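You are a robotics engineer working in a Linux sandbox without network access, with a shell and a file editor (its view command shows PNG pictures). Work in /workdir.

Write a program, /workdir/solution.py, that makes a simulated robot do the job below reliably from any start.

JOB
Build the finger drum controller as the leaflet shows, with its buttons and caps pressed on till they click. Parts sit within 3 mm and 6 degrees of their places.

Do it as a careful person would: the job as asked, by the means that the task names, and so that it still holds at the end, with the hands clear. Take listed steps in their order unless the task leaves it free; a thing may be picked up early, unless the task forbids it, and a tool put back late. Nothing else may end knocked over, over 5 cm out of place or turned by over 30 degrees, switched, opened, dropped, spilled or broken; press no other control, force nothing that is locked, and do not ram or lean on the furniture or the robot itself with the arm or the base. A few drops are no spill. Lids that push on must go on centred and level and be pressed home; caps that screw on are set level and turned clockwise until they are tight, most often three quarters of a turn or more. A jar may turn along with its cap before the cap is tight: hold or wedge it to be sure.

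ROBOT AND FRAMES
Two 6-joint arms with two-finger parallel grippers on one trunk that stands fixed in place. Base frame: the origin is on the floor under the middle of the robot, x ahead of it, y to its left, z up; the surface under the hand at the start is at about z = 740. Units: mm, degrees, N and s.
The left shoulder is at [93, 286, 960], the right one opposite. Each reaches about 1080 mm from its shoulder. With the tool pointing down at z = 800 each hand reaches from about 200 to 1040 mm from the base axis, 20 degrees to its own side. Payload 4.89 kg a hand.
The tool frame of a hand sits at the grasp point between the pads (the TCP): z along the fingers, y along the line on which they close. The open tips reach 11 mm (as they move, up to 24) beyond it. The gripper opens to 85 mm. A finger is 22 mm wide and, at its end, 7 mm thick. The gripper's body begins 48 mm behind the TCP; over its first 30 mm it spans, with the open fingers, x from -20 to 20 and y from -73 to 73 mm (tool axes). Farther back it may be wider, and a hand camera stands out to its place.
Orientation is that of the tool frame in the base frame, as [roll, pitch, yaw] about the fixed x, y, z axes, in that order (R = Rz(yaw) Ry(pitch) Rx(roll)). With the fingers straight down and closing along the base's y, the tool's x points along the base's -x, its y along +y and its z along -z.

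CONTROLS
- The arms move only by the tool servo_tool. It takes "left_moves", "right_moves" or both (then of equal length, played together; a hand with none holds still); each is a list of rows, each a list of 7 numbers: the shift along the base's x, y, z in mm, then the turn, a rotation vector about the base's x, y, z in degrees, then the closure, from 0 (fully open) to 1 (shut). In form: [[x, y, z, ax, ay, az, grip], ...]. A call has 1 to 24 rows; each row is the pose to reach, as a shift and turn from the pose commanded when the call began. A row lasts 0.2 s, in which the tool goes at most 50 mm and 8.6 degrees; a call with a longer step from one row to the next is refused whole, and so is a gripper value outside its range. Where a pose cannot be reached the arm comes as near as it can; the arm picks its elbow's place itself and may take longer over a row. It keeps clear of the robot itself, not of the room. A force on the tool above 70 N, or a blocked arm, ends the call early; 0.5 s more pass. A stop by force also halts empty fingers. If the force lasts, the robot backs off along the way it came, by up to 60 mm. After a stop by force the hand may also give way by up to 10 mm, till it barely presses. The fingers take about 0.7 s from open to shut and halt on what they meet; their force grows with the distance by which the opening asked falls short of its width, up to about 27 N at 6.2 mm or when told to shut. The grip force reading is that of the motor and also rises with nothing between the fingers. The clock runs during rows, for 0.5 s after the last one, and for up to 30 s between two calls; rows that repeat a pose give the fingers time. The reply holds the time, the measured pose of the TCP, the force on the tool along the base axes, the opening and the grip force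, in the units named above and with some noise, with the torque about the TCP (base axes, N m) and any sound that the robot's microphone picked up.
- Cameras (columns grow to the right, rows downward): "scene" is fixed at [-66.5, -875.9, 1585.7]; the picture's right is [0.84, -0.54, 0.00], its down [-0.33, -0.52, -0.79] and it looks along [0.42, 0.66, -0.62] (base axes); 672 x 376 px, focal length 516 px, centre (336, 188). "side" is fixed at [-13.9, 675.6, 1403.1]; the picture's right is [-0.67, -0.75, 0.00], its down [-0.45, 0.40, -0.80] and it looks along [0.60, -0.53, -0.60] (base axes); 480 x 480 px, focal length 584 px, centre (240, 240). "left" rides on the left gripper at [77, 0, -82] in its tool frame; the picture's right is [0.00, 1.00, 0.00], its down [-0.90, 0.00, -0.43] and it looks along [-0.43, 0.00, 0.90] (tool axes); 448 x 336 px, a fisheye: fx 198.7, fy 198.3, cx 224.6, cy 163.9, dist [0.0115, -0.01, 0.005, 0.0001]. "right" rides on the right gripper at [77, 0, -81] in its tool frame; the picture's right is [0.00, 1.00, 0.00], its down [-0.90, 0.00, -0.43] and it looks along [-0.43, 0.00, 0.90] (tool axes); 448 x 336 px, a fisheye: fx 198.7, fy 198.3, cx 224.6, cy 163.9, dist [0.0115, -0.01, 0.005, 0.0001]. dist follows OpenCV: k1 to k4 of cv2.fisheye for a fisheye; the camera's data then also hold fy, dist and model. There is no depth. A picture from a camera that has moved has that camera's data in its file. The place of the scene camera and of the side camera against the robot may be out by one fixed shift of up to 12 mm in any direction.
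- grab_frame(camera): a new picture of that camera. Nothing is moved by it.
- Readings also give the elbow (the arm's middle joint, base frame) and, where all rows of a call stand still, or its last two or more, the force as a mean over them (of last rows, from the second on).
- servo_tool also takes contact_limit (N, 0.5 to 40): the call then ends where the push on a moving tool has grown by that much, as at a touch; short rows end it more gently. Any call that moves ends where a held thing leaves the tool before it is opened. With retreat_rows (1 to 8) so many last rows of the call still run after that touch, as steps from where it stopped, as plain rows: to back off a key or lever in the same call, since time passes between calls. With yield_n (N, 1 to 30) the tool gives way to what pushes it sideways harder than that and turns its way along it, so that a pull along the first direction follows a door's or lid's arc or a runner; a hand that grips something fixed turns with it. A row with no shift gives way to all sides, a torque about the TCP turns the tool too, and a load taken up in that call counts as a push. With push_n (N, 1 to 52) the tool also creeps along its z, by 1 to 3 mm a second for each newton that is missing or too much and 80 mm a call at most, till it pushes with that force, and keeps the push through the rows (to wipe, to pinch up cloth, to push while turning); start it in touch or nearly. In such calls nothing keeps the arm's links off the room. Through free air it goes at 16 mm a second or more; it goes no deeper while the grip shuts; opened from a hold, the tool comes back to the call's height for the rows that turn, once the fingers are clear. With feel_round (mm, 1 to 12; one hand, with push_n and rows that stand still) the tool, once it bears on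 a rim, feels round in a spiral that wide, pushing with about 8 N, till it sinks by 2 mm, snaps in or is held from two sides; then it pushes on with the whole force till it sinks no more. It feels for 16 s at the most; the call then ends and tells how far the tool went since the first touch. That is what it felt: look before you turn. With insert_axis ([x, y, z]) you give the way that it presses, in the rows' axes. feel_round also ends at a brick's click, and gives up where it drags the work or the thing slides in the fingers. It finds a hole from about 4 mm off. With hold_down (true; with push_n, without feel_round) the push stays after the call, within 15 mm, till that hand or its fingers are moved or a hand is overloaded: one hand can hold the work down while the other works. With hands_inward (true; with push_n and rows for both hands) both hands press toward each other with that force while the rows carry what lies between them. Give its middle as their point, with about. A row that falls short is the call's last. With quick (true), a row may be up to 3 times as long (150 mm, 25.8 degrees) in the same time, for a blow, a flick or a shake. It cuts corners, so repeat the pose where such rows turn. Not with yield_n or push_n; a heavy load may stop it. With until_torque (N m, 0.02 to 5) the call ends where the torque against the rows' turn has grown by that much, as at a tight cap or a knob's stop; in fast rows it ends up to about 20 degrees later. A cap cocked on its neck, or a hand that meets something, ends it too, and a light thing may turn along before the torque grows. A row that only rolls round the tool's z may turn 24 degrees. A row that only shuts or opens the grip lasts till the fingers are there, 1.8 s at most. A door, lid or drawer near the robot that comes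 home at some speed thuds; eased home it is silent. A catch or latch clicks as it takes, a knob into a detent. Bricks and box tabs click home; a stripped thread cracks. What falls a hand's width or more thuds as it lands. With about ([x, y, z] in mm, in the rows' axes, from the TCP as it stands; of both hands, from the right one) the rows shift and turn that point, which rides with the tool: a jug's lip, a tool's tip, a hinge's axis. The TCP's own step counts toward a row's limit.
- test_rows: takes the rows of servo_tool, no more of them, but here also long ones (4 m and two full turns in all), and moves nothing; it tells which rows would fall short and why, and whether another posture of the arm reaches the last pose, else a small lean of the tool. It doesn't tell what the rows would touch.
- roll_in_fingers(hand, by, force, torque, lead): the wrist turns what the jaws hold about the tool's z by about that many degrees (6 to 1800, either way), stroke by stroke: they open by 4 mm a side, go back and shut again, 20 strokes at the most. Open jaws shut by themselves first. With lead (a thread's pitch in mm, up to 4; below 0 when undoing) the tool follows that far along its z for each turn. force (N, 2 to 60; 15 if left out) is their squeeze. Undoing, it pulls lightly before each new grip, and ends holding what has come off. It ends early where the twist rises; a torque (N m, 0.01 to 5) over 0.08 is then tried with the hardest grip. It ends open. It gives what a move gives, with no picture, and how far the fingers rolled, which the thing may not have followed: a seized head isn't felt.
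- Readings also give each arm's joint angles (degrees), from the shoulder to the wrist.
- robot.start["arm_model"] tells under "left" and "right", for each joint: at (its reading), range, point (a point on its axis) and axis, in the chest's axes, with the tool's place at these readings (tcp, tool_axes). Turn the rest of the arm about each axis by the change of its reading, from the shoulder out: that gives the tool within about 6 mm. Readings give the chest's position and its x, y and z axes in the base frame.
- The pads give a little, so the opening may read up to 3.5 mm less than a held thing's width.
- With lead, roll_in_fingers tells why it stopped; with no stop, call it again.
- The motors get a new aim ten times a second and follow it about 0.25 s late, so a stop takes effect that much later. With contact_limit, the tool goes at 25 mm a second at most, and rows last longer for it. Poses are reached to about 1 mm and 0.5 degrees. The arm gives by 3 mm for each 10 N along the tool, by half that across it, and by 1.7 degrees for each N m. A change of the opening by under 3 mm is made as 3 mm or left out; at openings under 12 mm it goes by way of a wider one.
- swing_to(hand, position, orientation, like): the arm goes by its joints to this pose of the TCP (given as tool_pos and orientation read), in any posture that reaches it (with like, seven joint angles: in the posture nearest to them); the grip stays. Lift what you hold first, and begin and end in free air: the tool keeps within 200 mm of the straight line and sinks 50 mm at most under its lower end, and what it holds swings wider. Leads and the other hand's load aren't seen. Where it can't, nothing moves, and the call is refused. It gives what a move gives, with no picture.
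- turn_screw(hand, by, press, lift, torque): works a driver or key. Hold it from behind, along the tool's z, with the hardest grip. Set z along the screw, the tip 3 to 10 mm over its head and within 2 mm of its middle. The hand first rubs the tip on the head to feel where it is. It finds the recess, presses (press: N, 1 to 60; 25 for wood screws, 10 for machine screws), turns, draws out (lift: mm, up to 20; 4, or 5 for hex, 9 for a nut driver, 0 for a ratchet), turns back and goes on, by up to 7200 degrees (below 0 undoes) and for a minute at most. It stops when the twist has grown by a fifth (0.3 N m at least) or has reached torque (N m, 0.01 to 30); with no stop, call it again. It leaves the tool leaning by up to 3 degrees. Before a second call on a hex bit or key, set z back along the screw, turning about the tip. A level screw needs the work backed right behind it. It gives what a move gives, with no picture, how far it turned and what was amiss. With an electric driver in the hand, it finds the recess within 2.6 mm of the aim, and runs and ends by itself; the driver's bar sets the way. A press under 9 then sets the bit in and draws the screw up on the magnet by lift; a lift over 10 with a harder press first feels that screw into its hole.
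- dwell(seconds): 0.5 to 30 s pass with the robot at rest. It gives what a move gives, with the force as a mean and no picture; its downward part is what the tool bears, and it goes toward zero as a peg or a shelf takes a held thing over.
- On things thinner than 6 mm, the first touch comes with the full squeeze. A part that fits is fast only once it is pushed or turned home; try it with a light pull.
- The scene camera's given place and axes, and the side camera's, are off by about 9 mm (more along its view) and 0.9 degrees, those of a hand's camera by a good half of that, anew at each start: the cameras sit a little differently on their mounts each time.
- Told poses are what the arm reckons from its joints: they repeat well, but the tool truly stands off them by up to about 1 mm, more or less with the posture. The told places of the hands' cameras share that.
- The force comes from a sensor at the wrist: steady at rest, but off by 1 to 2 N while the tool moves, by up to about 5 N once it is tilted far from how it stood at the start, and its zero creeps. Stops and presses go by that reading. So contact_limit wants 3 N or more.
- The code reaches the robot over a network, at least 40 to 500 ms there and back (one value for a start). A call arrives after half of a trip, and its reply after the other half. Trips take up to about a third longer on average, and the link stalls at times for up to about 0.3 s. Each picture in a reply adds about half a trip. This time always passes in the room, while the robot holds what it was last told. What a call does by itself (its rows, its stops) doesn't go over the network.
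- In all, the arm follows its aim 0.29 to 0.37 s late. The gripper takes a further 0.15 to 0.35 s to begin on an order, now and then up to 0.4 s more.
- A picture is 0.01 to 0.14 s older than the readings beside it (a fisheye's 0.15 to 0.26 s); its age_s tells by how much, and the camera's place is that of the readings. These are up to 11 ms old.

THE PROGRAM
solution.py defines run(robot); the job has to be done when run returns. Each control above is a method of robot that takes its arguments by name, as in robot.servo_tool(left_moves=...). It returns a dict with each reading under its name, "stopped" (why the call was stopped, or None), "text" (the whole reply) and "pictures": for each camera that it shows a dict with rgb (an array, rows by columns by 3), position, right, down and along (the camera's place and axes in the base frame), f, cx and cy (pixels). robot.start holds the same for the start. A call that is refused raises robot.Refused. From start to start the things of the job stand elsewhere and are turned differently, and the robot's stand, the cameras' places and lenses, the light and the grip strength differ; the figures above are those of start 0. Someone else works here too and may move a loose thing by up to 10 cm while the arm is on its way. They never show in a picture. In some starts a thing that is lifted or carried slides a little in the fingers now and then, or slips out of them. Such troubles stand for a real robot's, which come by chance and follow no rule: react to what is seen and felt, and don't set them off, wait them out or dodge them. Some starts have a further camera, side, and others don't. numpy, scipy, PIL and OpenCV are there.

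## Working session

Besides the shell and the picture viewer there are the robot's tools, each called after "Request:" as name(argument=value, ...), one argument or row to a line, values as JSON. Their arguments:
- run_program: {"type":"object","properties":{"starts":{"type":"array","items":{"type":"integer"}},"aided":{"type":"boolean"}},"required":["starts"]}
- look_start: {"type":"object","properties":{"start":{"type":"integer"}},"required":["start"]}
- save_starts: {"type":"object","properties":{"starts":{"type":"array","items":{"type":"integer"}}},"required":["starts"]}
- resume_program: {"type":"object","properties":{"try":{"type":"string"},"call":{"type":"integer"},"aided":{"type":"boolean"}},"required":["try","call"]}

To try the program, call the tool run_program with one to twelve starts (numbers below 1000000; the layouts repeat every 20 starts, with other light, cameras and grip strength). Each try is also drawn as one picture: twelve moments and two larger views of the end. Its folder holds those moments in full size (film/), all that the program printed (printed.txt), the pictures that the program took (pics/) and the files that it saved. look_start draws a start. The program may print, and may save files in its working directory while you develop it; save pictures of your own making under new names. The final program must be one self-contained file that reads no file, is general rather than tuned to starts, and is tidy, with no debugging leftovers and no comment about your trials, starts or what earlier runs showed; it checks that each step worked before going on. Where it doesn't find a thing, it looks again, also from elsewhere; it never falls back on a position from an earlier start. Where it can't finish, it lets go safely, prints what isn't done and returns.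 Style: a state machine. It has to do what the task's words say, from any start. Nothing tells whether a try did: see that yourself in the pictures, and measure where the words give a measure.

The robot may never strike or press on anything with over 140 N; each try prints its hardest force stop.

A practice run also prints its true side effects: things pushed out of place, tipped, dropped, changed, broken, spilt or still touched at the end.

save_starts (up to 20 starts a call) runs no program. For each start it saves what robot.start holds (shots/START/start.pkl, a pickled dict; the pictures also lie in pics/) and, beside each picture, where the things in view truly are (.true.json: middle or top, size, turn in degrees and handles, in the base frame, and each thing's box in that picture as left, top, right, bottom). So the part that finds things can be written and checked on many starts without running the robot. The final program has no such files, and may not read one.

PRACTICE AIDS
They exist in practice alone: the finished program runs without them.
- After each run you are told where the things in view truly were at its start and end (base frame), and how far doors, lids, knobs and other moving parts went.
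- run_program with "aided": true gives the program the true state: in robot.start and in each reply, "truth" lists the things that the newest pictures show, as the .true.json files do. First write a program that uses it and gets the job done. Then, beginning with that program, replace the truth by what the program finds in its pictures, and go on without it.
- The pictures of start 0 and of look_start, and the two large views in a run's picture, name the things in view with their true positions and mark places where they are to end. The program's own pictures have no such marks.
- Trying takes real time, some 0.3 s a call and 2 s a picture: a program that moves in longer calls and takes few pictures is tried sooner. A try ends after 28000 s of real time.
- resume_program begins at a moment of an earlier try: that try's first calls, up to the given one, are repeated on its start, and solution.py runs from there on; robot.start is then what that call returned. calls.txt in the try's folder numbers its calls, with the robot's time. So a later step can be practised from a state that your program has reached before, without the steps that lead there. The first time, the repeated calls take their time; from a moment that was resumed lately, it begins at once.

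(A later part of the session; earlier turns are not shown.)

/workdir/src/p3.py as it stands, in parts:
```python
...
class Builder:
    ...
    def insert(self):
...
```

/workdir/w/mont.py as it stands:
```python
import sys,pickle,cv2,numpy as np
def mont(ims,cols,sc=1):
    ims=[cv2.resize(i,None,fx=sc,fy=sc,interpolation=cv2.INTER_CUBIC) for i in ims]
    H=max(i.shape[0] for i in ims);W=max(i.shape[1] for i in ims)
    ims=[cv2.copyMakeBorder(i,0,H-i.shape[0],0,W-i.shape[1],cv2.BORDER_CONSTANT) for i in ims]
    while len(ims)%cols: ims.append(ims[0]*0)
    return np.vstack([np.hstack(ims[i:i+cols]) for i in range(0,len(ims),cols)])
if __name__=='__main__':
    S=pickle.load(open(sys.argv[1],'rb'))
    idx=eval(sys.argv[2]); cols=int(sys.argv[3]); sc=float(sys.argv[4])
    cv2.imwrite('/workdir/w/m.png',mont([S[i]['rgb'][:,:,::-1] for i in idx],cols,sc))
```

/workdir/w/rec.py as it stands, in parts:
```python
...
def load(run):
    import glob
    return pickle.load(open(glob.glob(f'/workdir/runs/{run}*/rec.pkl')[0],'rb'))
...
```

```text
truly, at the end (base frame, mm): controller case middle [550.0, 45.0, 766.0], turned -78.0 degrees; green circuit board middle [548.0, 38.0, 789.0], turned -78.0 degrees; cream top panel middle [547.0, 39.0, 796.0], turned -78.0 degrees; red arcade button middle [530.0, 108.0, 785.0], turned 147.0 degrees; yellow arcade button middle [503.0, 5.0, 794.0], turned -15.0 degrees; blue arcade button middle [483.0, 98.0, 787.0], turned 52.0 degrees; blue arcade button middle [550.0, 14.0, 792.0], turned -96.0 degrees; red arcade button middle [493.0, 52.0, 790.0], turned -83.0 degrees; yellow arcade button middle [540.0, 61.0, 788.0], turned -66.0 degrees; silver encoder cap middle [585.0, 120.0, 797.0], turned 119.0 degrees; silver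 encoder cap middle [475.0, -94.0, 748.0], turned -57.0 degrees; silver encoder cap middle [595.0, 74.0, 801.0], turned -119.0 degrees; silver encoder cap middle [503.0, -158.0, 748.0], turned 69.0 degrees; orange fader cap middle [558.0, -307.0, 756.0], turned -20.0 degrees; cooler power button middle [689.0, -663.0, 760.0], slid to -0.0 (shut 0.0, open 1.0); cooler speed button middle [718.0, -632.0, 760.0], slid to -0.0 (shut 0.0, open 1.0)
truly, parts that move: cooler power button slides from 0 (shut) to 1 (open) mm: -0 at the start, -0 to -0 on the way, -0 at the end; cooler speed button slides from 0 (shut) to 1 (open) mm: -0 at the start, -0 to -0 on the way, -0 at the end; cooler cool button slides from 0 (shut) to 1 (open) mm: -0 at the start, -0 to -0 on the way, -0 at the end
INSPECT: the yellow button is no longer where it was
PRESS: the encoder cap stands 1.8 mm off its height
INSERT: the top panel is not where it was
FIND_CASE: the case is not in sight
Not done: encoder cap, encoder cap, encoder cap, fader cap

start 27: the program ran to its end; ended at 915 s after 396 calls; force stops 3, the hardest at 81 N; side effects: none; picture: runs/018_start27/film.png
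truly, at the start (base frame, mm): controller case middle [792.0, -4.0, 766.0], turned 180.0 degrees; green circuit board middle [793.0, -237.0, 766.0], turned -90.0 degrees; cream top panel middle [788.0, 290.0, 765.0], turned -90.0 degrees; red arcade button middle [531.0, 204.0, 753.0], turned -17.0 degrees; yellow arcade button middle [548.0, 399.0, 753.0], turned 118.0 degrees; blue arcade button middle [634.0, 123.0, 762.0], turned 35.0 degrees; blue arcade button middle [589.0, 284.0, 762.0], turned 139.0 degrees; red arcade button middle [507.0, 142.0, 753.0], turned -170.0 degrees; yellow arcade button middle [719.0, 121.0, 762.0], turned 176.0 degrees; silver encoder cap middle [496.0, -80.0, 748.0], turned 109.0 degrees; silver encoder cap middle [650.0, -51.0, 757.0], turned -110.0 degrees; silver encoder cap middle [592.0, -225.0, 757.0], turned 146.0 degrees; silver encoder cap middle [645.0, -253.0, 757.0], turned -47.0 degrees; orange fader cap middle [583.0, -385.0, 747.0], turned -139.0 degrees; grey project board middle [743.0, 25.0, 748.0], turned -90.0 degrees
truly, at the end (base frame, mm): controller case middle [737.0, 18.0, 766.0], turned 163.0 degrees; green circuit board middle [719.0, 27.0, 788.0], turned 162.0 degrees; cream top panel middle [720.0, 25.0, 797.0], turned 162.0 degrees; red arcade button middle [758.0, 65.0, 789.0], turned -106.0 degrees; yellow arcade button middle [743.0, 20.0, 789.0], turned 19.0 degrees; blue arcade button middle [698.0, 35.0, 793.0], turned -49.0 degrees; blue arcade button middle [804.0, 50.0, 784.0], turned 27.0 degrees; red arcade button middle [789.0, 5.0, 784.0], turned -78.0 degrees; yellow arcade button middle [713.0, 80.0, 793.0], turned 79.0 degrees; silver encoder cap middle [624.0, 3.0, 809.0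], turned 70.0 degrees; silver encoder cap middle [772.0, -45.0, 793.0], turned -20.0 degrees; silver encoder cap middle [682.0, -16.0, 806.0], turned -155.0 degrees; silver encoder cap middle [727.0, -31.0, 800.0], turned 10.0 degrees; orange fader cap middle [583.0, -385.0, 747.0], turned -139.0 degrees
truly, parts that move: cooler swing button slides from 0 (shut) to 1 (open) mm: -0 at the start, -0 to -0 on the way, -0 at the end; cooler speed button slides from 0 (shut) to 1 (open) mm: -0 at the start, -0 to -0 on the way, -0 at the end; cooler power button slides from 0 (shut) to 1 (open) mm: -0 at the start, -0 to -0 on the way, -0 at the end; seventh cooler louvre turns from 0 (shut) to 35 (open) degrees: 0 at the start, 0 to 0 on the way, 0 at the end
INSPECT: no yellow button is in sight
PRESS: the encoder cap stands 2.5 mm off its height
TURN_OVER: the left arm's move ended early: stopped in row 4 (left hand): the force on the tool passed its limit at 81 N (the readings are from after the stop); the commanded pose is now the measured one
RECOVER: the left arm's move ended early: stopped in row 3 (left hand): the force on the tool passed its limit at 70 N (the readings are from after the stop); the commanded pose is now the measured one
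Not done: encoder cap, fader cap

start 28: the program ran to its end; ended at 659 s after 298 calls; force stops 0; side effects: none; picture: runs/018_start28/film.png
truly, at the start (base frame, mm): controller case middle [655.0, 175.0, 766.0], turned -90.0 degrees; green circuit board middle [661.0, -87.0, 766.0], turned -90.0 degrees; cream top panel middle [654.0, 440.0, 765.0], turned -90.0 degrees; red arcade button middle [542.0, 285.0, 762.0], turned 72.0 degrees; yellow arcade button middle [481.0, 561.0, 762.0], turned 28.0 degrees; blue arcade button middle [437.0, 393.0, 754.0], turned -93.0 degrees; blue arcade button middle [402.0, 341.0, 753.0], turned 88.0 degrees; red arcade button middle [365.0, 244.0, 753.0], turned 96.0 degrees; yellow arcade button middle [526.0, 162.0, 762.0], turned 139.0 degrees; silver encoder cap middle [377.0, 160.0, 748.0], turned 86.0 degrees; silver encoder cap middle [505.0, -6.0, 757.0], turned 140.0 degrees; silver encoder cap middle [380.0, -47.0, 748.0], turned 146.0 degrees; silver encoder cap middle [506.0, -89.0, 757.0], turned -90.0 degrees; orange fader cap middle [485.0, -167.0, 756.0], turned -54.0 degrees; teal band t-shirt middle [628.0, 769.0, 776.0], its own corners (two of the hem, then the upper outer ends) [[623.0, 848.0, 745.0], [631.0, 776.0, 745.0], [529.0, 719.0, 745.0], [705.0, 823.0, 745.0]], the middle of its top edge [605.0, 685.0, 749.0], 21% lying open; shirt basket middle [618.0, 772.0, 785.0], turned 180.0 degrees
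truly, at the end (base frame, mm): controller case middle [655.0, 175.0, 766.0], turned -90.0 degrees; green circuit board middle [655.0, 175.0, 776.0], turned -90.0 degrees; cream top panel middle [656.0, 176.0, 786.0], turned -90.0 degrees; red arcade button middle [653.0, 248.0, 780.0], turned 77.0 degrees; yellow arcade button middle [481.0, 561.0, 762.0], turned 28.0 degrees; blue arcade button middle [515.0, 176.0, 762.0], turned -139.0 degrees; blue arcade button middle [654.0, 152.0, 780.0], turned 80.0 degrees; red arcade button middle [365.0, 244.0, 753.0], turned 96.0 degrees; yellow arcade button middle [654.0, 200.0, 780.0], turned 155.0 degrees; silver encoder cap middle [377.0, 160.0, 748.0], turned 86.0 degrees; silver encoder cap middle [505.0, -6.0, 757.0], turned 140.0 degrees; silver encoder cap middle [380.0, -47.0, 748.0], turned 146.0 degrees; silver encoder cap middle [506.0, -89.0, 757.0], turned -90.0 degrees; orange fader cap middle [485.0, -167.0, 756.0], turned -54.0 degrees; cooler power button middle [589.0, -563.0, 760.0], slid to -0.0 (shut 0.0, open 1.0); cooler speed button middle [618.0, -532.0, 760.0], slid to -0.0 (shut 0.0, open 1.0)
truly, parts that move: cooler power button slides from 0 (shut) to 1 (open) mm: -0 at the start, -0 to -0 on the way, -0 at the end; cooler speed button slides from 0 (shut) to 1 (open) mm: -0 at the start, -0 to -0 on the way, -0 at the end; cooler swing button slides from 0 (shut) to 1 (open) mm: -0 at the start, -0 to -0 on the way, -0 at the end; cooler cool button slides from 0 (shut) to 1 (open) mm: -0 at the start, -0 to -0 on the way, -0 at the end
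INSERT: the left arm's move ended early: stopped in row 4 (left hand): the held thing left the tool; the commanded pose is now the measured one
Not done: blue button, red button, yellow button, encoder cap, encoder cap, encoder cap, encoder cap, fader cap

start 29: the program ran to its end; ended at 832 s after 381 calls; force stops 0; side effects: none; picture: runs/018_start29/film.png
truly, at the start (base frame, mm): controller case middle [698.0, 168.0, 766.0], turned -90.0 degrees; green circuit board middle [704.0, -94.0, 766.0], turned -90.0 degrees; cream top panel middle [697.0, 433.0, 765.0], turned -90.0 degrees; red arcade button middle [409.0, 249.0, 753.0], turned -110.0 degrees; yellow arcade button middle [415.0, 514.0, 753.0], turned -101.0 degrees; blue arcade button middle [504.0, 461.0, 762.0], turned -24.0 degrees; blue arcade button middle [473.0, 261.0, 753.0], turned -52.0 degrees; red arcade button middle [552.0, 339.0, 762.0], turned 170.0 degrees; yellow arcade button middle [425.0, 414.0, 753.0], turned -163.0 degrees; silver encoder cap middle [534.0, 120.0, 757.0], turned 74.0 degrees; silver encoder cap middle [467.0, 18.0, 748.0], turned 11.0 degrees; silver encoder cap middle [544.0, -95.0, 757.0], turned -10.0 degrees; silver encoder cap middle [550.0, -239.0, 749.0], turned -1.0 degrees; orange fader cap middle [506.0, -204.0, 756.0], turned 65.0 degrees; grey project board middle [653.0, 168.0, 748.0], turned -90.0 degrees; teal band t-shirt middle [678.0, 769.0, 776.0], its own corners (two of the hem, then the upper outer ends) [[673.0, 848.0, 745.0], [681.0, 776.0, 745.0], [579.0, 719.0, 745.0], [755.0, 823.0, 745.0]], the middle of its top edge [655.0, 685.0, 749.0], 21% lying open
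truly, at the end (base frame, mm): controller case middle [698.0, 169.0, 766.0], turned -90.0 degrees; green circuit board middle [698.0, 169.0, 776.0], turned -90.0 degrees; cream top panel middle [698.0, 168.0, 786.0], turned -90.0 degrees; red arcade button middle [648.0, 192.0, 780.0], turned -93.0 degrees; yellow arcade button middle [648.0, 144.0, 780.0], turned -99.0 degrees; blue arcade button middle [648.0, 240.0, 780.0], turned -33.0 degrees; blue arcade button middle [696.0, 144.0, 780.0], turned -33.0 degrees; red arcade button middle [696.0, 240.0, 780.0], turned 161.0 degrees; yellow arcade button middle [696.0, 192.0, 780.0], turned -168.0 degrees; silver encoder cap middle [750.0, 241.0, 791.0], turned 79.0 degrees; silver encoder cap middle [549.0, 117.0, 758.0], turned -53.0 degrees; silver encoder cap middle [750.0, 193.0, 792.0], turned 162.0 degrees; silver encoder cap middle [550.0, -239.0, 749.0], turned -1.0 degrees; orange fader cap middle [506.0, -204.0, 756.0], turned 65.0 degrees; cooler power button middle [639.0, -563.0, 760.0], slid to -0.0 (shut 0.0, open 1.0); cooler speed button middle [668.0, -532.0, 760.0], slid to -0.0 (shut 0.0, open 1.0)
truly, parts that move: cooler power button slides from 0 (shut) to 1 (open) mm: -0 at the start, -0 to -0 on the way, -0 at the end; cooler speed button slides from 0 (shut) to 1 (open) mm: -0 at the start, -0 to -0 on the way, -0 at the end; cooler swing button slides from 0 (shut) to 1 (open) mm: -0 at the start, -0 to -0 on the way, -0 at the end; cooler cool button slides from 0 (shut) to 1 (open) mm: -0 at the start, -0 to -0 on the way, -0 at the end; seventh cooler louvre turns from 0 (shut) to 35 (open) degrees: 0 at the start, 0 to 0 on the way, 0 at the end
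INSERT: the left arm's move ended early: stopped in row 13 (left hand): the held thing left the tool; the commanded pose is now the measured one
PRESS: the encoder cap stands 2.0 mm off its height
PRESS: the encoder cap stands -1.7 mm off its height
Not done: encoder cap, encoder cap, encoder cap, fader cap

start 30: the program ran to its end; ended at 376 s after 143 calls; force stops 0; side effects: none; picture: runs/018_start30/film.png
truly, at the start (base frame, mm): controller case middle [638.0, 75.0, 766.0], turned -90.0 degrees; green circuit board middle [643.0, -187.0, 766.0], turned -90.0 degrees; cream top panel middle [638.0, 340.0, 765.0], turned -90.0 degrees; red arcade button middle [385.0, 141.0, 753.0], turned -125.0 degrees; yellow arcade button middle [496.0, 512.0, 753.0], turned -16.0 degrees; blue arcade button middle [352.0, 204.0, 753.0], turned -80.0 degrees; blue arcade button middle [481.0, 248.0, 762.0], turned -140.0 degrees; red arcade button middle [375.0, 379.0, 753.0], turned 1.0 degrees; yellow arcade button middle [413.0, 299.0, 754.0], turned 105.0 degrees; silver encoder cap middle [399.0, 78.0, 748.0], turned 160.0 degrees; silver encoder cap middle [413.0, -87.0, 748.0], turned -113.0 degrees; silver encoder cap middle [380.0, -193.0, 748.0], turned -129.0 degrees; silver encoder cap middle [458.0, -158.0, 757.0], turned -27.0 degrees; orange fader cap middle [393.0, -253.0, 747.0], turned -81.0 degrees; grey project board middle [593.0, 75.0, 748.0], turned -90.0 degrees; controller leaflet middle [866.0, 100.0, 873.0], turned -89.0 degrees
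truly, at the end (base frame, mm): controller case middle [638.0, 75.0, 766.0], turned -90.0 degrees; green circuit board middle [638.0, 75.0, 776.0], turned -90.0 degrees; cream top panel middle [640.0, 198.0, 790.0], turned -92.0 degrees; red arcade button middle [385.0, 141.0, 753.0], turned -125.0 degrees; yellow arcade button middle [496.0, 512.0, 753.0], turned -16.0 degrees; blue arcade button middle [352.0, 204.0, 753.0], turned -80.0 degrees; blue arcade button middle [481.0, 248.0, 762.0], turned -140.0 degrees; red arcade button middle [375.0, 379.0, 753.0], turned 1.0 degrees; yellow arcade button middle [413.0, 299.0, 754.0], turned 105.0 degrees; silver encoder cap middle [399.0, 78.0, 748.0], turned 160.0 degrees; silver encoder cap middle [413.0, -87.0, 748.0], turned -113.0 degrees; silver encoder cap middle [380.0, -193.0, 748.0], turned -129.0 degrees; silver encoder cap middle [458.0, -158.0, 757.0], turned -27.0 degrees; orange fader cap middle [393.0, -253.0, 747.0], turned -81.0 degrees; cooler speed button middle [618.0, -632.0, 760.0], slid to -0.0 (shut 0.0, open 1.0); teal band t-shirt middle [628.0, 669.0, 776.0], its own corners (two of the hem, then the upper outer ends) [[623.0, 748.0, 745.0], [631.0, 676.0, 745.0], [529.0, 619.0, 745.0], [704.0, 723.0, 745.0]], the middle of its top edge [605.0, 585.0, 749.0], 21% lying open
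truly, parts that move: cooler power button slides from 0 (shut) to 1 (open) mm: -0 at the start, -0 to -0 on the way, -0 at the end; cooler speed button slides from 0 (shut) to 1 (open) mm: -0 at the start, -0 to -0 on the way, -0 at the end; cooler cool button slides from 0 (shut) to 1 (open) mm: -0 at the start, -0 to -0 on the way, -0 at the end
SEAT_SHEET: the left arm's move ended early: stopped in row 8 (left hand): the held thing left the tool; the commanded pose is now the measured one
TAKE_SHEET: the case is not in sight
TAKE_SHEET: the case is not in sight
Not done: top panel, red button, yellow button, blue button, blue button, red button, yellow button, encoder cap, encoder cap, encoder cap, encoder cap, fader cap

start 32: the program ran to its end; ended at 862 s after 367 calls; force stops 0; side effects: none; picture: runs/018_start32/film.png
truly, at the start (base frame, mm): controller case middle [688.0, 25.0, 766.0], turned -90.0 degrees; green circuit board middle [693.0, -237.0, 766.0], turned -90.0 degrees; cream top panel middle [688.0, 290.0, 765.0], turned -90.0 degrees; red arcade button middle [414.0, 291.0, 753.0], turned 111.0 degrees; yellow arcade button middle [408.0, 395.0, 753.0], turned -93.0 degrees; blue arcade button middle [577.0, 140.0, 762.0], turned 13.0 degrees; blue arcade button middle [470.0, 73.0, 753.0], turned -92.0 degrees; red arcade button middle [495.0, 322.0, 762.0], turned -161.0 degrees; yellow arcade button middle [572.0, 54.0, 762.0], turned -65.0 degrees; silver encoder cap middle [489.0, 3.0, 757.0], turned -55.0 degrees; silver encoder cap middle [575.0, 4.0, 757.0], turned 119.0 degrees; silver encoder cap middle [439.0, -233.0, 748.0], turned 101.0 degrees; silver encoder cap middle [420.0, -187.0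, 748.0], turned -120.0 degrees; orange fader cap middle [458.0, -318.0, 747.0], turned -19.0 degrees; grey project board middle [643.0, 25.0, 748.0], turned -90.0 degrees; teal band t-shirt middle [678.0, 619.0, 776.0], its own corners (two of the hem, then the upper outer ends) [[673.0, 698.0, 745.0], [681.0, 626.0, 745.0], [579.0, 569.0, 745.0], [754.0, 673.0, 745.0]], the middle of its top edge [654.0, 535.0, 749.0], 21% lying open
truly, at the end (base frame, mm): controller case middle [688.0, 25.0, 766.0], turned -90.0 degrees; green circuit board middle [689.0, 25.0, 776.0], turned -90.0 degrees; cream top panel middle [688.0, 24.0, 786.0], turned -90.0 degrees; red arcade button middle [638.0, 48.0, 780.0], turned 127.0 degrees; yellow arcade button middle [638.0, 0.0, 780.0], turned -102.0 degrees; blue arcade button middle [686.0, 0.0, 780.0], turned 33.0 degrees; blue arcade button middle [638.0, 96.0, 780.0], turned -86.0 degrees; red arcade button middle [686.0, 96.0, 780.0], turned -166.0 degrees; yellow arcade button middle [686.0, 48.0, 780.0], turned -48.0 degrees; silver encoder cap middle [741.0, 49.0, 792.0], turned -43.0 degrees; silver encoder cap middle [741.0, 97.0, 791.0], turned 126.0 degrees; silver encoder cap middle [741.0, -47.0, 791.0], turned 86.0 degrees; silver encoder cap middle [741.0, 1.0, 791.0], turned -129.0 degrees; orange fader cap middle [659.0, -47.0, 789.0], turned 90.0 degrees; teal band t-shirt middle [678.0, 619.0, 776.0], its own corners (two of the hem, then the upper outer ends) [[673.0, 698.0, 745.0], [681.0, 626.0, 745.0], [579.0, 569.0, 745.0], [754.0, 673.0, 745.0]], the middle of its top edge [654.0, 535.0, 749.0], 21% lying open; shirt basket middle [668.0, 622.0, 785.0], turned 180.0 degrees
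truly, parts that move: cooler power button slides from 0 (shut) to 1 (open) mm: -0 at the start, -0 to -0 on the way, -0 at the end; cooler speed button slides from 0 (shut) to 1 (open) mm: -0 at the start, -0 to -0 on the way, -0 at the end
The controller is built.

start 33: the program ran to its end; ended at 946 s after 457 calls; force stops 0; side effects: none; picture: runs/018_start33/film.png
truly, at the start (base frame, mm): controller case middle [738.0, 75.0, 766.0], turned -90.0 degrees; green circuit board middle [743.0, -187.0, 766.0], turned -90.0 degrees; cream top panel middle [738.0, 340.0, 765.0], turned -90.0 degrees; red arcade button middle [483.0, 169.0, 753.0], turned -157.0 degrees; yellow arcade button middle [551.0, 446.0, 762.0], turned -17.0 degrees; blue arcade button middle [606.0, 121.0, 762.0], turned -155.0 degrees; blue arcade button middle [620.0, 186.0, 762.0], turned 45.0 degrees; red arcade button middle [485.0, 228.0, 753.0], turned 79.0 degrees; yellow arcade button middle [430.0, 293.0, 753.0], turned -7.0 degrees; silver encoder cap middle [480.0, -10.0, 748.0], turned 54.0 degrees; silver encoder cap middle [641.0, -73.0, 757.0], turned 22.0 degrees; silver encoder cap middle [475.0, -122.0, 748.0], turned -102.0 degrees; silver encoder cap middle [479.0, -190.0, 748.0], turned 3.0 degrees; orange fader cap middle [517.0, -273.0, 751.0], turned 26.0 degrees; teal band t-shirt middle [728.0, 669.0, 776.0], its own corners (two of the hem, then the upper outer ends) [[723.0, 748.0, 745.0], [731.0, 676.0, 745.0], [629.0, 619.0, 745.0], [804.0, 723.0, 745.0]], the middle of its top edge [705.0, 584.0, 749.0], 21% lying open; grey project board middle [693.0, 75.0, 748.0], turned -90.0 degrees
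truly, at the end (base frame, mm): controller case middle [738.0, 75.0, 766.0], turned -90.0 degrees; green circuit board middle [740.0, 74.0, 780.0], turned -91.0 degrees; cream top panel middle [740.0, 75.0, 789.0], turned -90.0 degrees; red arcade button middle [739.0, 147.0, 783.0], turned -145.0 degrees; yellow arcade button middle [690.0, 51.0, 781.0], turned -17.0 degrees; blue arcade button middle [738.0, 51.0, 783.0], turned -140.0 degrees; blue arcade button middle [691.0, 147.0, 781.0], turned 61.0 degrees; red arcade button middle [690.0, 99.0, 781.0], turned 88.0 degrees; yellow arcade button middle [738.0, 99.0, 783.0], turned 7.0 degrees; silver encoder cap middle [793.0, 97.0, 795.0], turned 38.0 degrees; silver encoder cap middle [793.0, 145.0, 797.0], turned 175.0 degrees; silver encoder cap middle [792.0, 49.0, 794.0], turned -117.0 degrees; silver encoder cap middle [791.0, 1.0, 794.0], turned -17.0 degrees; orange fader cap middle [517.0, -273.0, 751.0], turned 26.0 degrees; cooler power button middle [689.0, -663.0, 760.0], slid to -0.0 (shut 0.0, open 1.0); cooler speed button middle [718.0, -632.0, 760.0], slid to -0.0 (shut 0.0, open 1.0)
truly, parts that move: cooler power button slides from 0 (shut) to 1 (open) mm: -0 at the start, -0 to -0 on the way, -0 at the end; cooler speed button slides from 0 (shut) to 1 (open) mm: -0 at the start, -0 to -0 on the way, -0 at the end; cooler swing button slides from 0 (shut) to 1 (open) mm: -0 at the start, -0 to -0 on the way, -0 at the end; cooler cool button slides from 0 (shut) to 1 (open) mm: -0 at the start, -0 to -0 on the way, -0 at the end; seventh cooler louvre turns from 0 (shut) to 35 (open) degrees: 0 at the start, 0 to 0 on the way, 0 at the end
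TAKE_PART: the encoder cap has been moved
INSPECT: the encoder cap is no longer where it was
PRESS: the encoder cap stands 1.6 mm off its height
INSPECT: the encoder cap is no longer where it was
PRESS: the encoder cap stands 2.2 mm off its height
Not done: encoder cap, fader cap

start 34: the program ran to its end; ended at 966 s after 386 calls; force stops 0; side effects: none; picture: runs/018_start34/film.png
truly, at the start (base frame, mm): controller case middle [638.0, 25.0, 766.0], turned -90.0 degrees; green circuit board middle [643.0, -237.0, 766.0], turned -90.0 degrees; cream top panel middle [638.0, 290.0, 765.0], turned -90.0 degrees; red arcade button middle [338.0, 158.0, 753.0], turned -133.0 degrees; yellow arcade button middle [410.0, 398.0, 753.0], turned -169.0 degrees; blue arcade button middle [507.0, 141.0, 762.0], turned -25.0 degrees; blue arcade button middle [493.0, 8.0, 762.0], turned 44.0 degrees; red arcade button middle [364.0, 255.0, 753.0], turned 144.0 degrees; yellow arcade button middle [383.0, 116.0, 753.0], turned 165.0 degrees; silver encoder cap middle [452.0, -118.0, 757.0], turned 91.0 degrees; silver encoder cap middle [387.0, -165.0, 748.0], turned -92.0 degrees; silver encoder cap middle [492.0, -227.0, 757.0], turned 119.0 degrees; silver encoder cap middle [378.0, -222.0, 748.0], turned -11.0 degrees; orange fader cap middle [452.0, -300.0, 756.0], turned 51.0 degrees; controller leaflet middle [868.0, -98.0, 873.0], turned -90.0 degrees; grey project board middle [593.0, 25.0, 748.0], turned -90.0 degrees
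truly, at the end (base frame, mm): controller case middle [638.0, 25.0, 766.0], turned -90.0 degrees; green circuit board middle [638.0, 25.0, 776.0], turned -90.0 degrees; cream top panel middle [639.0, 24.0, 786.0], turned -90.0 degrees; red arcade button middle [637.0, 96.0, 780.0], turned -122.0 degrees; yellow arcade button middle [637.0, 48.0, 780.0], turned -179.0 degrees; blue arcade button middle [589.0, 96.0, 780.0], turned -16.0 degrees; blue arcade button middle [637.0, 0.0, 780.0], turned 58.0 degrees; red arcade button middle [589.0, 48.0, 780.0], turned 159.0 degrees; yellow arcade button middle [497.0, 26.0, 762.0], turned 165.0 degrees; silver encoder cap middle [452.0, -118.0, 757.0], turned 91.0 degrees; silver encoder cap middle [387.0, -165.0, 748.0], turned -92.0 degrees; silver encoder cap middle [492.0, -227.0, 757.0], turned 119.0 degrees; silver encoder cap middle [378.0, -222.0, 748.0], turned -11.0 degrees; orange fader cap middle [452.0, -300.0, 756.0], turned 51.0 degrees; teal band t-shirt middle [628.0, 619.0, 776.0], its own corners (two of the hem, then the upper outer ends) [[623.0, 698.0, 745.0], [631.0, 626.0, 745.0], [529.0, 569.0, 745.0], [704.0, 673.0, 745.0]], the middle of its top edge [604.0, 535.0, 749.0], 21% lying open; shirt basket middle [618.0, 622.0, 785.0], turned 180.0 degrees
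truly, parts that move: cooler speed button slides from 0 (shut) to 1 (open) mm: -0 at the start, -0 to -0 on the way, -0 at the end; cooler power button slides from 0 (shut) to 1 (open) mm: -0 at the start, -0 to -0 on the way, -0 at the end; cooler swing button slides from 0 (shut) to 1 (open) mm: -0 at the start, -0 to -0 on the way, -0 at the end; cooler cool button slides from 0 (shut) to 1 (open) mm: -0 at the start, -0 to -0 on the way, -0 at the end
TAKE_SHEET: the left arm's move ended early: stopped in row 4 (left hand): the held thing left the tool; the commanded pose is now the measured one
TAKE_SHEET: the left arm's move ended early: stopped in row 4 (left hand): the held thing left the tool; the commanded pose is now the measured one
Not done: yellow button, encoder cap, encoder cap, encoder cap, encoder cap, fader cap

start 38: the program ran to its end; ended at 732 s after 356 calls; force stops 0; side effects: none; picture: runs/018_start38/film.png
truly, at the start (base frame, mm): controller case middle [800.0, 23.0, 766.0], turned -90.0 degrees; green circuit board middle [803.0, -239.0, 766.0], turned -90.0 degrees; cream top panel middle [802.0, 288.0, 765.0], turned -90.0 degrees; red arcade button middle [643.0, 237.0, 762.0], turned -104.0 degrees; yellow arcade button middle [504.0, 363.0, 753.0], turned -122.0 degrees; blue arcade button middle [488.0, 240.0, 753.0], turned 178.0 degrees; blue arcade button middle [564.0, 174.0, 753.0], turned -80.0 degrees; red arcade button middle [636.0, 189.0, 762.0], turned -87.0 degrees; yellow arcade button middle [512.0, 99.0, 753.0], turned -113.0 degrees; silver encoder cap middle [526.0, -21.0, 748.0], turned 90.0 degrees; silver encoder cap middle [695.0, -27.0, 757.0], turned -82.0 degrees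; silver encoder cap middle [679.0, -386.0, 749.0], turned 14.0 degrees; silver encoder cap middle [521.0, -179.0, 748.0], turned -64.0 degrees; orange fader cap middle [590.0, -256.0, 752.0], turned 127.0 degrees; grey project board middle [755.0, 23.0, 748.0], turned -90.0 degrees; teal band t-shirt middle [778.0, 619.0, 776.0], its own corners (two of the hem, then the upper outer ends) [[773.0, 698.0, 745.0], [781.0, 626.0, 745.0], [679.0, 569.0, 745.0], [854.0, 673.0, 745.0]], the middle of its top edge [754.0, 534.0, 749.0], 21% lying open
truly, at the end (base frame, mm): controller case middle [800.0, 22.0, 766.0], turned -90.0 degrees; green circuit board middle [800.0, 22.0, 776.0], turned -91.0 degrees; cream top panel middle [801.0, 22.0, 786.0], turned -90.0 degrees; red arcade button middle [751.0, 46.0, 780.0], turned -85.0 degrees; yellow arcade button middle [751.0, -2.0, 780.0], turned -129.0 degrees; blue arcade button middle [751.0, 94.0, 780.0], turned -165.0 degrees; blue arcade button middle [799.0, -2.0, 780.0], turned -62.0 degrees; red arcade button middle [799.0, 94.0, 780.0], turned -69.0 degrees; yellow arcade button middle [799.0, 46.0, 780.0], turned -98.0 degrees; silver encoder cap middle [853.0, 45.0, 792.0], turned 96.0 degrees; silver encoder cap middle [853.0, 93.0, 791.0], turned -75.0 degrees; silver encoder cap middle [679.0, -386.0, 749.0], turned 14.0 degrees; silver encoder cap middle [686.0, -38.0, 758.0], turned 2.0 degrees; orange fader cap middle [590.0, -256.0, 752.0], turned 126.0 degrees
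truly, parts that move: cooler swing button slides from 0 (shut) to 1 (open) mm: -0 at the start, -0 to -0 on the way, -0 at the end; cooler cool button slides from 0 (shut) to 1 (open) mm: -0 at the start, -0 to -0 on the way, -0 at the end
INSERT: the right arm's move ended early: stopped in row 15 (right hand): the held thing left the tool; the commanded pose is now the measured one
INSPECT: the encoder cap is no longer where it was
INSPECT: the encoder cap is no longer where it was
Not done: encoder cap, encoder cap, fader cap
```

```bash
cd /workdir; ls -la --time-style=full-iso runs/018*/log.txt | cut -c25-; grep -H '!!!!' runs/018*/log.txt | cut -c1-220
```

```text
  9437 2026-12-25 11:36:56.590635421 +0000 runs/018_start20/log.txt
  7902 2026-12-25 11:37:58.418637087 +0000 runs/018_start22/log.txt
  8734 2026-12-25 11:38:12.934637478 +0000 runs/018_start26/log.txt
 10908 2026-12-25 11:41:59.246643573 +0000 runs/018_start27/log.txt
  7677 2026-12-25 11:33:59.222630644 +0000 runs/018_start28/log.txt
  9879 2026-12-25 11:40:04.154640473 +0000 runs/018_start29/log.txt
  4147 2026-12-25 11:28:06.578621146 +0000 runs/018_start30/log.txt
 10374 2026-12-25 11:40:14.730640758 +0000 runs/018_start32/log.txt
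 10979 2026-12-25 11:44:09.566647083 +0000 runs/018_start33/log.txt
 10257 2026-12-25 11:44:07.014647015 +0000 runs/018_start34/log.txt
  8446 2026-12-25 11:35:36.042633252 +0000 runs/018_start38/log.txt
  8547 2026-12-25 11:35:11.634632595 +0000 runs/018_start41/log.txt
runs/018_start20/log.txt:  !!!! Fault('no encoder cap is in sight')
runs/018_start20/log.txt:  !!!! Fault('no encoder cap is in sight')
runs/018_start20/log.txt:  !!!! Fault('the encoder cap has been moved')
runs/018_start22/log.txt:  !!!! Fault('the encoder cap stands 1.8 mm off its height')
runs/018_start22/log.txt:  !!!! Fault('the top panel is not where it was')
runs/018_start22/log.txt:  !!!! Fault('the case is not in sight')
runs/018_start26/log.txt:  !!!! Fault('the yellow button is no longer where it was')
runs/018_start26/log.txt:  !!!! Fault('the encoder cap stands 1.8 mm off its height')
runs/018_start26/log.txt:  !!!! Fault('the top panel is not where it was')
runs/018_start26/log.txt:  !!!! Fault('the case is not in sight')
runs/018_start27/log.txt:  !!!! Fault('no yellow button is in sight')
runs/018_start27/log.txt:  !!!! Fault('the encoder cap stands 2.5 mm off its height')
runs/018_start27/log.txt:  !!!! Fault("the left arm's move ended early: stopped in row 4 (left hand): the force on the tool passed its limit at 81 N (the readings are from after the stop); the commanded pose is now the m
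runs/018_start27/log.txt:  !!!! Fault("the left arm's move ended early: stopped in row 3 (left hand): the force on the tool passed its limit at 70 N (the readings are from after the stop); the commanded pose is now the m
runs/018_start28/log.txt:  !!!! Fault("the left arm's move ended early: stopped in row 4 (left hand): the held thing left the tool; the commanded pose is now the measured one")
runs/018_start29/log.txt:  !!!! Fault("the left arm's move ended early: stopped in row 13 (left hand): the held thing left the tool; the commanded pose is now the measured one")
runs/018_start29/log.txt:  !!!! Fault('the encoder cap stands 2.0 mm off its height')
runs/018_start29/log.txt:  !!!! Fault('the encoder cap stands -1.7 mm off its height')
runs/018_start30/log.txt:  !!!! Fault("the left arm's move ended early: stopped in row 8 (left hand): the held thing left the tool; the commanded pose is now the measured one")
runs/018_start30/log.txt:  !!!! Fault('the case is not in sight')
runs/018_start30/log.txt:  !!!! Fault('the case is not in sight')
runs/018_start33/log.txt:  !!!! Fault('the encoder cap has been moved')
runs/018_start33/log.txt:  !!!! Fault('the encoder cap is no longer where it was')
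runs/018_start33/log.txt:  !!!! Fault('the encoder cap stands 1.6 mm off its height')
runs/018_start33/log.txt:  !!!! Fault('the encoder cap is no longer where it was')
runs/018_start33/log.txt:  !!!! Fault('the encoder cap stands 2.2 mm off its height')
runs/018_start34/log.txt:  !!!! Fault("the left arm's move ended early: stopped in row 4 (left hand): the held thing left the tool; the commanded pose is now the measured one")
runs/018_start34/log.txt:  !!!! Fault("the left arm's move ended early: stopped in row 4 (left hand): the held thing left the tool; the commanded pose is now the measured one")
runs/018_start38/log.txt:  !!!! Fault("the right arm's move ended early: stopped in row 15 (right hand): the held thing left the tool; the commanded pose is now the measured one")
runs/018_start38/log.txt:  !!!! Fault('the encoder cap is no longer where it was')
runs/018_start38/log.txt:  !!!! Fault('the encoder cap is no longer where it was')
```

```bash
cd /workdir; for s in 20 22 26 27 29 32 33 38; do echo "--- $s"; sed -n '/inspect encoder/,$p' runs/018_start$s/log.txt | grep -E "lowered|felt|pressed|!!!!|heard|align" | sed -e 's/the .* tool went since the first touch://' -e 's/stopped in row.*//' -e 's/align panel.*part/al/' | cut -c1-75 | tr -s ' ' | tr '\n' '|' | sed 's/| al/\n al/g' | cut -c1-250; echo; done
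```

```text
--- 20
 al [-0.34 -0.58 -0. ] 0.31| lowered 11.00 -1.00 10.80| #259 [688.8, 145.7, 809.5] [-0.4, 0.0, 1.4] 18.80 [0.2, 0.4, -10.7] h| felt -0.10 [-0.63 0.16 -0.1 ]| pressed 12 0.04 1
 al [ 0.16 -0.88 -0. ] 0.29| lowered 10.60 -1.00 10.80| #282 [687.9, 98.9, 809.0] [0.0, 0.0, 1.8] 18.50 [-2.3, 0.4, -10.7] he| felt -0.40 [-1.12 0.93 -0.4 ]| pressed 12 0.04 1
 al [-0.22 -0.48 -0. ] 0.36| lowered 1.07 -1.00 10.80| #310 [691.2, 50.3, 823.4] [0.2, -0.2, 1.3] 0.00 heard: snap TOUCH| pressed 12 0.82 1| !!!! Fault('no encoder cap is in sight')| !!!! Fault('no encoder cap is in sight')| !!!! Fault('the encoder c

--- 22
 al [-0.8 0.72 0. ] 0.27| lowered 1.56 -1.00 10.80| #259 [608.0, -49.9, 812.5] [0.2, 0.8, 0.4] 26.90 heard: snap| pressed 12 1.76 1| pressed 22 1.76 1| pressed 30 1.76 1| !!!! Fault('the encoder cap stands 1.8 mm off its height')
 al [-0.17 0.79 0. ] 0.29| !!!! Fault('the top panel is not where it was')| !!!! Fault('the case is not in sight')|

--- 26
 al [-0.61 -0.42 0. ] 0.30| lowered 1.23 -1.00 10.80| #277 [763.5, 151.1, 811.3] [0.3, 0.4, 0.1] 27.20 heard: snap| pressed 12 1.22 1
 al [-0.59 0.34 -0. ] 0.35| lowered 1.82 -1.00 10.80| #300 [766.8, 103.6, 811.3] [0.0, -0.1, 0.1] 26.80 heard: snap| pressed 12 2.11 1| pressed 22 1.81 1| pressed 30 1.81 1| !!!! Fault('the encoder cap stands 1.8 mm off its height')
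 al [-2.03 -0.08 0.03] 0.33| !!!! Fault('the top panel is not where it was')| !!!! Fault('the case is not in sight')|

--- 27
 al [-0.59 0.49 -0.17] 0.30| lowered 0.57 -1.00 10.80| #281 [862.7, -59.1, 825.0] [-1.3, 0.9, 1.9] 0.00 heard: snap TOUCH| pressed 12 0.12 1
 al [-0.31 0.38 -0. ] 0.29| lowered 1.56 -1.00 10.80| #304 [814.4, -57.9, 822.9] [-0.2, 0.7, 2.3] 0.00 heard: snap TOUCH| pressed 12 0.84 1
 al [-0.39 0.1 -0. ] 0.29| lowered 1.89 -1.00 10.80| #326 [766.4, -56.3, 822.7] [-0.2, 0.4, 1.6] 0.00 heard: snap TOUCH| pressed 12 1.19 1
 al [-0.84 -0.38 -0. ] 0.26| lowered 2.25 -1.00 10.80| #344 [718.2, -56.5, 811.2] [0.2, 0.4, 0.7] 26.80 heard: snap| pressed 12 2.65 1| pressed 22 2.75 1| pressed 30 2.55 1| !!!! Fault('the encoder cap stands 2.5 mm off its height')| #385 [629.7, 1.5

--- 29
 al [-0.49 0.83 0. ] 0.32| lowered 0.96 -1.00 10.80| #266 [749.8, 241.9, 822.7] [-0.6, -0.2, 0.9] 0.00 heard: snap TOUCH| pressed 12 0.30 1| !!!! Fault("the left arm's move ended early: 
 al [-0.19 0.43 -0.03] 0.41| lowered 1.72 -1.00 10.80| #311 [746.1, 192.7, 808.9] [0.8, -0.2, 0.2] 27.30 heard: snap| pressed 12 1.99 1| pressed 22 2.19 1| pressed 30 1.99 1| !!!! Fault('the encoder cap stands 2.0 mm off its height')
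 al [ 0.27 -0.01 0. ] 0.33| lowered 13.73 -1.00 10.80| felt -3.77 [-1.43 -2.21 -3.77]| pressed 12 -1.42 0| pressed 22 -1.52 0| pressed 30 -1.72 0| !!!! Fault('the encoder cap stands -1.7 mm off its height')|

--- 32
 al [0.16 0.49 0. ] 0.35| lowered 1.47 -1.00 10.80| #263 [740.1, 96.2, 822.7] [0.4, 1.2, 2.0] 0.00 heard: snap TOUCH| pressed 12 0.06 1
 al [0.04 0.35 0. ] 0.38| lowered 1.63 -1.00 10.80| #281 [739.7, 48.5, 811.4] [0.2, 0.2, 0.2] 27.50 heard: snap| pressed 12 1.63 1| pressed 22 1.43 1
 al [-0.15 -0.13 0. ] 0.38| lowered 9.57 -1.00 10.80| #306 [739.0, 1.1, 810.2] [-1.2, -1.1, 0.6] 18.90 [-0.9, 0.8, -0.9] he| felt -0.03 [-1.14 1.03 -0.03]| pressed 12 0.26 1
 al [0.09 0.78 0. ] 0.35| lowered 10.84 -1.00 10.80| #329 [738.7, -46.8, 809.7] [0.6, -1.4, 1.5] 18.90 [-1.5, 1.4, -10.7] | felt -0.16 [-1.16 1.02 -0.16]| pressed 12 -0.06 1
 al [ 0.48 -0.58 0.01] 0.22| lowered 0.40 -1.00 9| #360 [658.9, -46.8, 819.8] [0.1, 0.3, 1.3] 0.00 heard: snap TOUCH| pressed 12 -0.91 1|

--- 33
 !!!! Fault('the encoder cap has been moved')| !!!! Fault('the encoder cap is no longer where it was')
 al [-0.88 -0.05 -0.12] 0.40| lowered 1.25 -1.00 10.80| #303 [792.8, 147.1, 824.3] [-0.5, -0.3, 2.0] 0.00 heard: snap TOUCH| pressed 12 0.56 1
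 al [-0.46 0.04 0. ] 0.35| lowered 2.08 -1.00 10.80| #325 [790.1, 99.4, 823.3] [-0.5, 0.1, 0.9] 0.00 heard: snap TOUCH| pressed 12 1.22 1
 al [-0.68 -0.27 0. ] 0.35| lowered 1.82 -1.00 10.80| #347 [790.1, 51.2, 823.2] [-0.2, 0.0, 1.0] 0.00 heard: snap TOUCH| pressed 12 0.86 1
 al [-0.36 -0.72 0. ] 0.35| lowered 1.36 -1.00 10.80| #365 [789.7, 2.8, 811.2] [-0.2, 0.5, 0.4] 27.70 heard: snap| pressed 12 1.69 1| pressed 22 1.59 1| pressed 30 1.59 1| !!!! Fault('the encoder cap stands 1.6 mm off its height')| !!!! Fault('the en
 al [1.36 0.17 0.01] 0.30| lowered 5.81 -1.00 10.80| felt 0.21 [0.3 0.25 0.21]| pressed 12 2.39 0| pressed 22 2.09 0| pressed 30 2.19 0| !!!! Fault('the encoder cap stands 2.2 mm off its height')|

--- 38
 al [-1.21 -0.94 0.01] 0.32| lowered 0.23 -1.00 10.80| #264 [853.8, 93.2, 824.2] [0.4, -0.9, 0.5] 0.00 heard: snap TOUCH| pressed 12 0.50 1
 al [-0.35 -0.97 0. ] 0.34| lowered 0.63 -1.00 10.80| #282 [853.0, 44.7, 810.5] [0.8, -0.3, 0.3] 27.50 heard: snap| pressed 12 1.23 1| !!!! Fault("the right arm's move ended early: | !!!! Fault('the encoder cap is no longer where it was')| !!!! Fault
```

```bash
cd /workdir; python3 w/rec.py 018_start27 341 349 "zzz" | cut -c1-170; python3 w/rec.py 018_start27 320 327 "zzz" | cut -c1-170; python3 - <<'E'
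import sys; sys.path.insert(0,'w')
from rec import *
st,R=load('018_start27')
for i in (343,344): print([l for l in R[i-1][2]['text'].split('\n') if not l.startswith(('left_','right_','chest'))])
for i in range(340,len(R)):
    if R[i-1][0]=='grab_frame':
        print(i,[(t['centre'],t['tilt'],t['foot_top_z']) for t in R[i-1][2]['truth'] if 'encoder' in t['name'] and t['centre'][2]>780])
E
```

```text
341 pic right []
342 r 3 [-0.9 -1.2 -5.   0.2 -0.1 -0.2  1. ] -> [718.3, -56.6, 822.9] [179.9, 0.2, -97.7] F [-0.1, 0.7, 0.8] 18.8 
343 r 16 [  0.    0.  -15.3   0.    0.    0.    1. ] cont=4 -> [718.2, -56.6, 811.1] [179.9, 0.2, -97.6] F [0.1, -0.1, 1.8] 18.8 STOP
344 r 1 [0.  0.  0.  0.  0.  0.  0.7] -> [718.2, -56.5, 811.2] [179.9, 0.2, -97.6] F [0.2, 0.4, 0.7] 26.8 
345 r 3 [ 0.   0.  22.5 -0.   0.  -0.   0.7] -> [718.2, -56.5, 833.3] [179.9, 0.2, -97.6] F [0.0, 0.5, 0.4] 26.8 
346 r 1 [0. 0. 0. 0. 0. 0. 1.] -> [718.2, -56.5, 833.2] [179.9, 0.2, -97.6] F [-0.1, 0.5, 0.4] 0.0 
347 r 3 [ 0.1  0.8 -2.9 -0.   0.  -0.   1. ] -> [718.2, -55.5, 830.4] [179.9, 0.2, -97.6] F [0.3, 0.2, 0.6] 0.0 
348 r 23 [  0.   0. -23.   0.   0.   0.   1.] cont=12 -> [718.2, -55.3, 824.0] [179.9, 0.2, -97.6] F [0.1, 0.7, 1.5] 0.0 STOP
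349 r 3 [0.  0.  4.3 0.  0.  0.  1. ] -> [718.0, -55.4, 828.1] [179.9, 0.2, -97.6] F [-0.1, 0.5, 0.5] 0.0 
320 r 3 [-0.  -0.8 -5.3 -0.1  0.1  0.1  1. ] -> [766.6, -57.9, 823.8] [179.7, -0.1, -89.3] F [-0.2, 0.6, 1.1] 18.8 
321 r 16 [  0.    0.  -15.3   0.    0.    0.    1. ] cont=4 -> [766.8, -58.0, 811.3] [179.7, -0.1, -89.3] F [-0.1, 0.1, 1.8] 18.8 STOP
322 r 1 [0.  0.  0.  0.  0.  0.  0.7] -> [766.8, -58.0, 811.3] [179.7, -0.1, -89.3] F [0.0, 0.5, 1.5] 27.6 
323 r 3 [ 0.   0.  22.5  0.   0.  -0.   0.7] -> [766.4, -58.2, 833.5] [179.7, -0.1, -89.3] F [-0.1, 0.4, 0.5] 27.6 
324 r 1 [0. 0. 0. 0. 0. 0. 1.] -> [766.4, -58.2, 833.5] [179.7, -0.1, -89.3] F [0.0, 0.5, 0.6] 0.0 
325 r 3 [-0.1  1.2 -3.1  0.   0.   0.   1. ] -> [766.1, -56.1, 830.4] [179.7, -0.1, -89.3] F [-0.5, 0.3, 1.2] 0.0 
326 r 23 [  0.   0. -23.   0.   0.   0.   1.] cont=12 -> [766.4, -56.3, 822.7] [179.7, -0.1, -89.3] F [-0.2, 0.4, 1.6] 0.0 STOP
327 r 3 [0.  0.  4.1 0.  0.  0.  1. ] -> [766.4, -56.2, 826.8] [179.7, -0.1, -89.3] F [-0.1, 0.7, 0.5] 0.0 
['t: 802.8', "right joints allow a turn about the tool's z of: [240.0, -110.0]", "stopped in row 16 (right hand): the force on the tool changed by as much as was asked; the commanded pose now lies on the row's line, as far along as the tool got"]
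['t: 805.0', "right joints allow a turn about the tool's z of: [240.0, -110.0]", 'heard: snap']
341 [([719.0, -54.0, 809.0], 0, [800.0, 817.0]), ([862.0, -58.0, 791.0], 0, [782.0, 799.0]), ([766.0, -57.0, 791.0], 0, [782.0, 799.0]), ([814.0, -57.0, 791.0], 0, [782.0, 799.0])]
358 [([718.0, -55.0, 792.0], 0, [783.0, 800.0]), ([862.0, -58.0, 791.0], 0, [782.0, 799.0]), ([766.0, -56.0, 791.0], 0, [782.0, 799.0]), ([814.0, -57.0, 791.0], 0, [782.0, 799.0])]
360 [([718.0, -55.0, 792.0], 0, [783.0, 800.0]), ([862.0, -58.0, 791.0], 0, [782.0, 799.0]), ([766.0, -56.0, 791.0], 0, [782.0, 799.0]), ([814.0, -57.0, 791.0], 0, [782.0, 799.0])]
362 [([718.0, -55.0, 792.0], 0, [783.0, 800.0]), ([862.0, -58.0, 791.0], 0, [782.0, 799.0]), ([766.0, -56.0, 791.0], 0, [782.0, 799.0]), ([814.0, -57.0, 791.0], 0, [782.0, 799.0])]
365 [([718.0, -55.0, 792.0], 0, [783.0, 800.0]), ([862.0, -58.0, 791.0], 0, [782.0, 799.0]), ([766.0, -56.0, 791.0], 0, [782.0, 799.0]), ([814.0, -57.0, 791.0], 0, [782.0, 799.0])]
367 [([718.0, -55.0, 792.0], 0, [783.0, 800.0]), ([862.0, -58.0, 791.0], 0, [782.0, 799.0]), ([766.0, -56.0, 791.0], 0, [782.0, 799.0]), ([814.0, -57.0, 791.0], 0, [782.0, 799.0])]
369 [([718.0, -55.0, 792.0], 0, [783.0, 800.0]), ([862.0, -58.0, 791.0], 0, [782.0, 799.0]), ([766.0, -56.0, 791.0], 0, [782.0, 799.0]), ([814.0, -57.0, 791.0], 0, [782.0, 799.0])]
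371 [([718.0, -55.0, 792.0], 0, [783.0, 800.0]), ([862.0, -58.0, 791.0], 0, [782.0, 799.0]), ([766.0, -56.0, 791.0], 0, [782.0, 799.0]), ([814.0, -57.0, 791.0], 0, [782.0, 799.0])]
373 [([718.0, -55.0, 792.0], 0, [783.0, 800.0]), ([862.0, -58.0, 791.0], 0, [782.0, 799.0]), ([766.0, -56.0, 791.0], 0, [782.0, 799.0]), ([814.0, -57.0, 791.0], 0, [782.0, 799.0])]
375 [([718.0, -55.0, 792.0], 0, [783.0, 800.0]), ([862.0, -58.0, 791.0], 0, [782.0, 799.0]), ([766.0, -56.0, 791.0], 0, [782.0, 799.0]), ([814.0, -57.0, 791.0], 0, [782.0, 799.0])]
377 [([718.0, -55.0, 792.0], 0, [783.0, 800.0]), ([862.0, -58.0, 791.0], 0, [782.0, 799.0]), ([766.0, -56.0, 791.0], 0, [782.0, 799.0]), ([814.0, -57.0, 791.0], 0, [782.0, 799.0])]
379 [([718.0, -55.0, 792.0], 0, [783.0, 800.0]), ([862.0, -58.0, 791.0], 0, [782.0, 799.0]), ([766.0, -56.0, 791.0], 0, [782.0, 799.0]), ([814.0, -57.0, 791.0], 0, [782.0, 799.0])]
```

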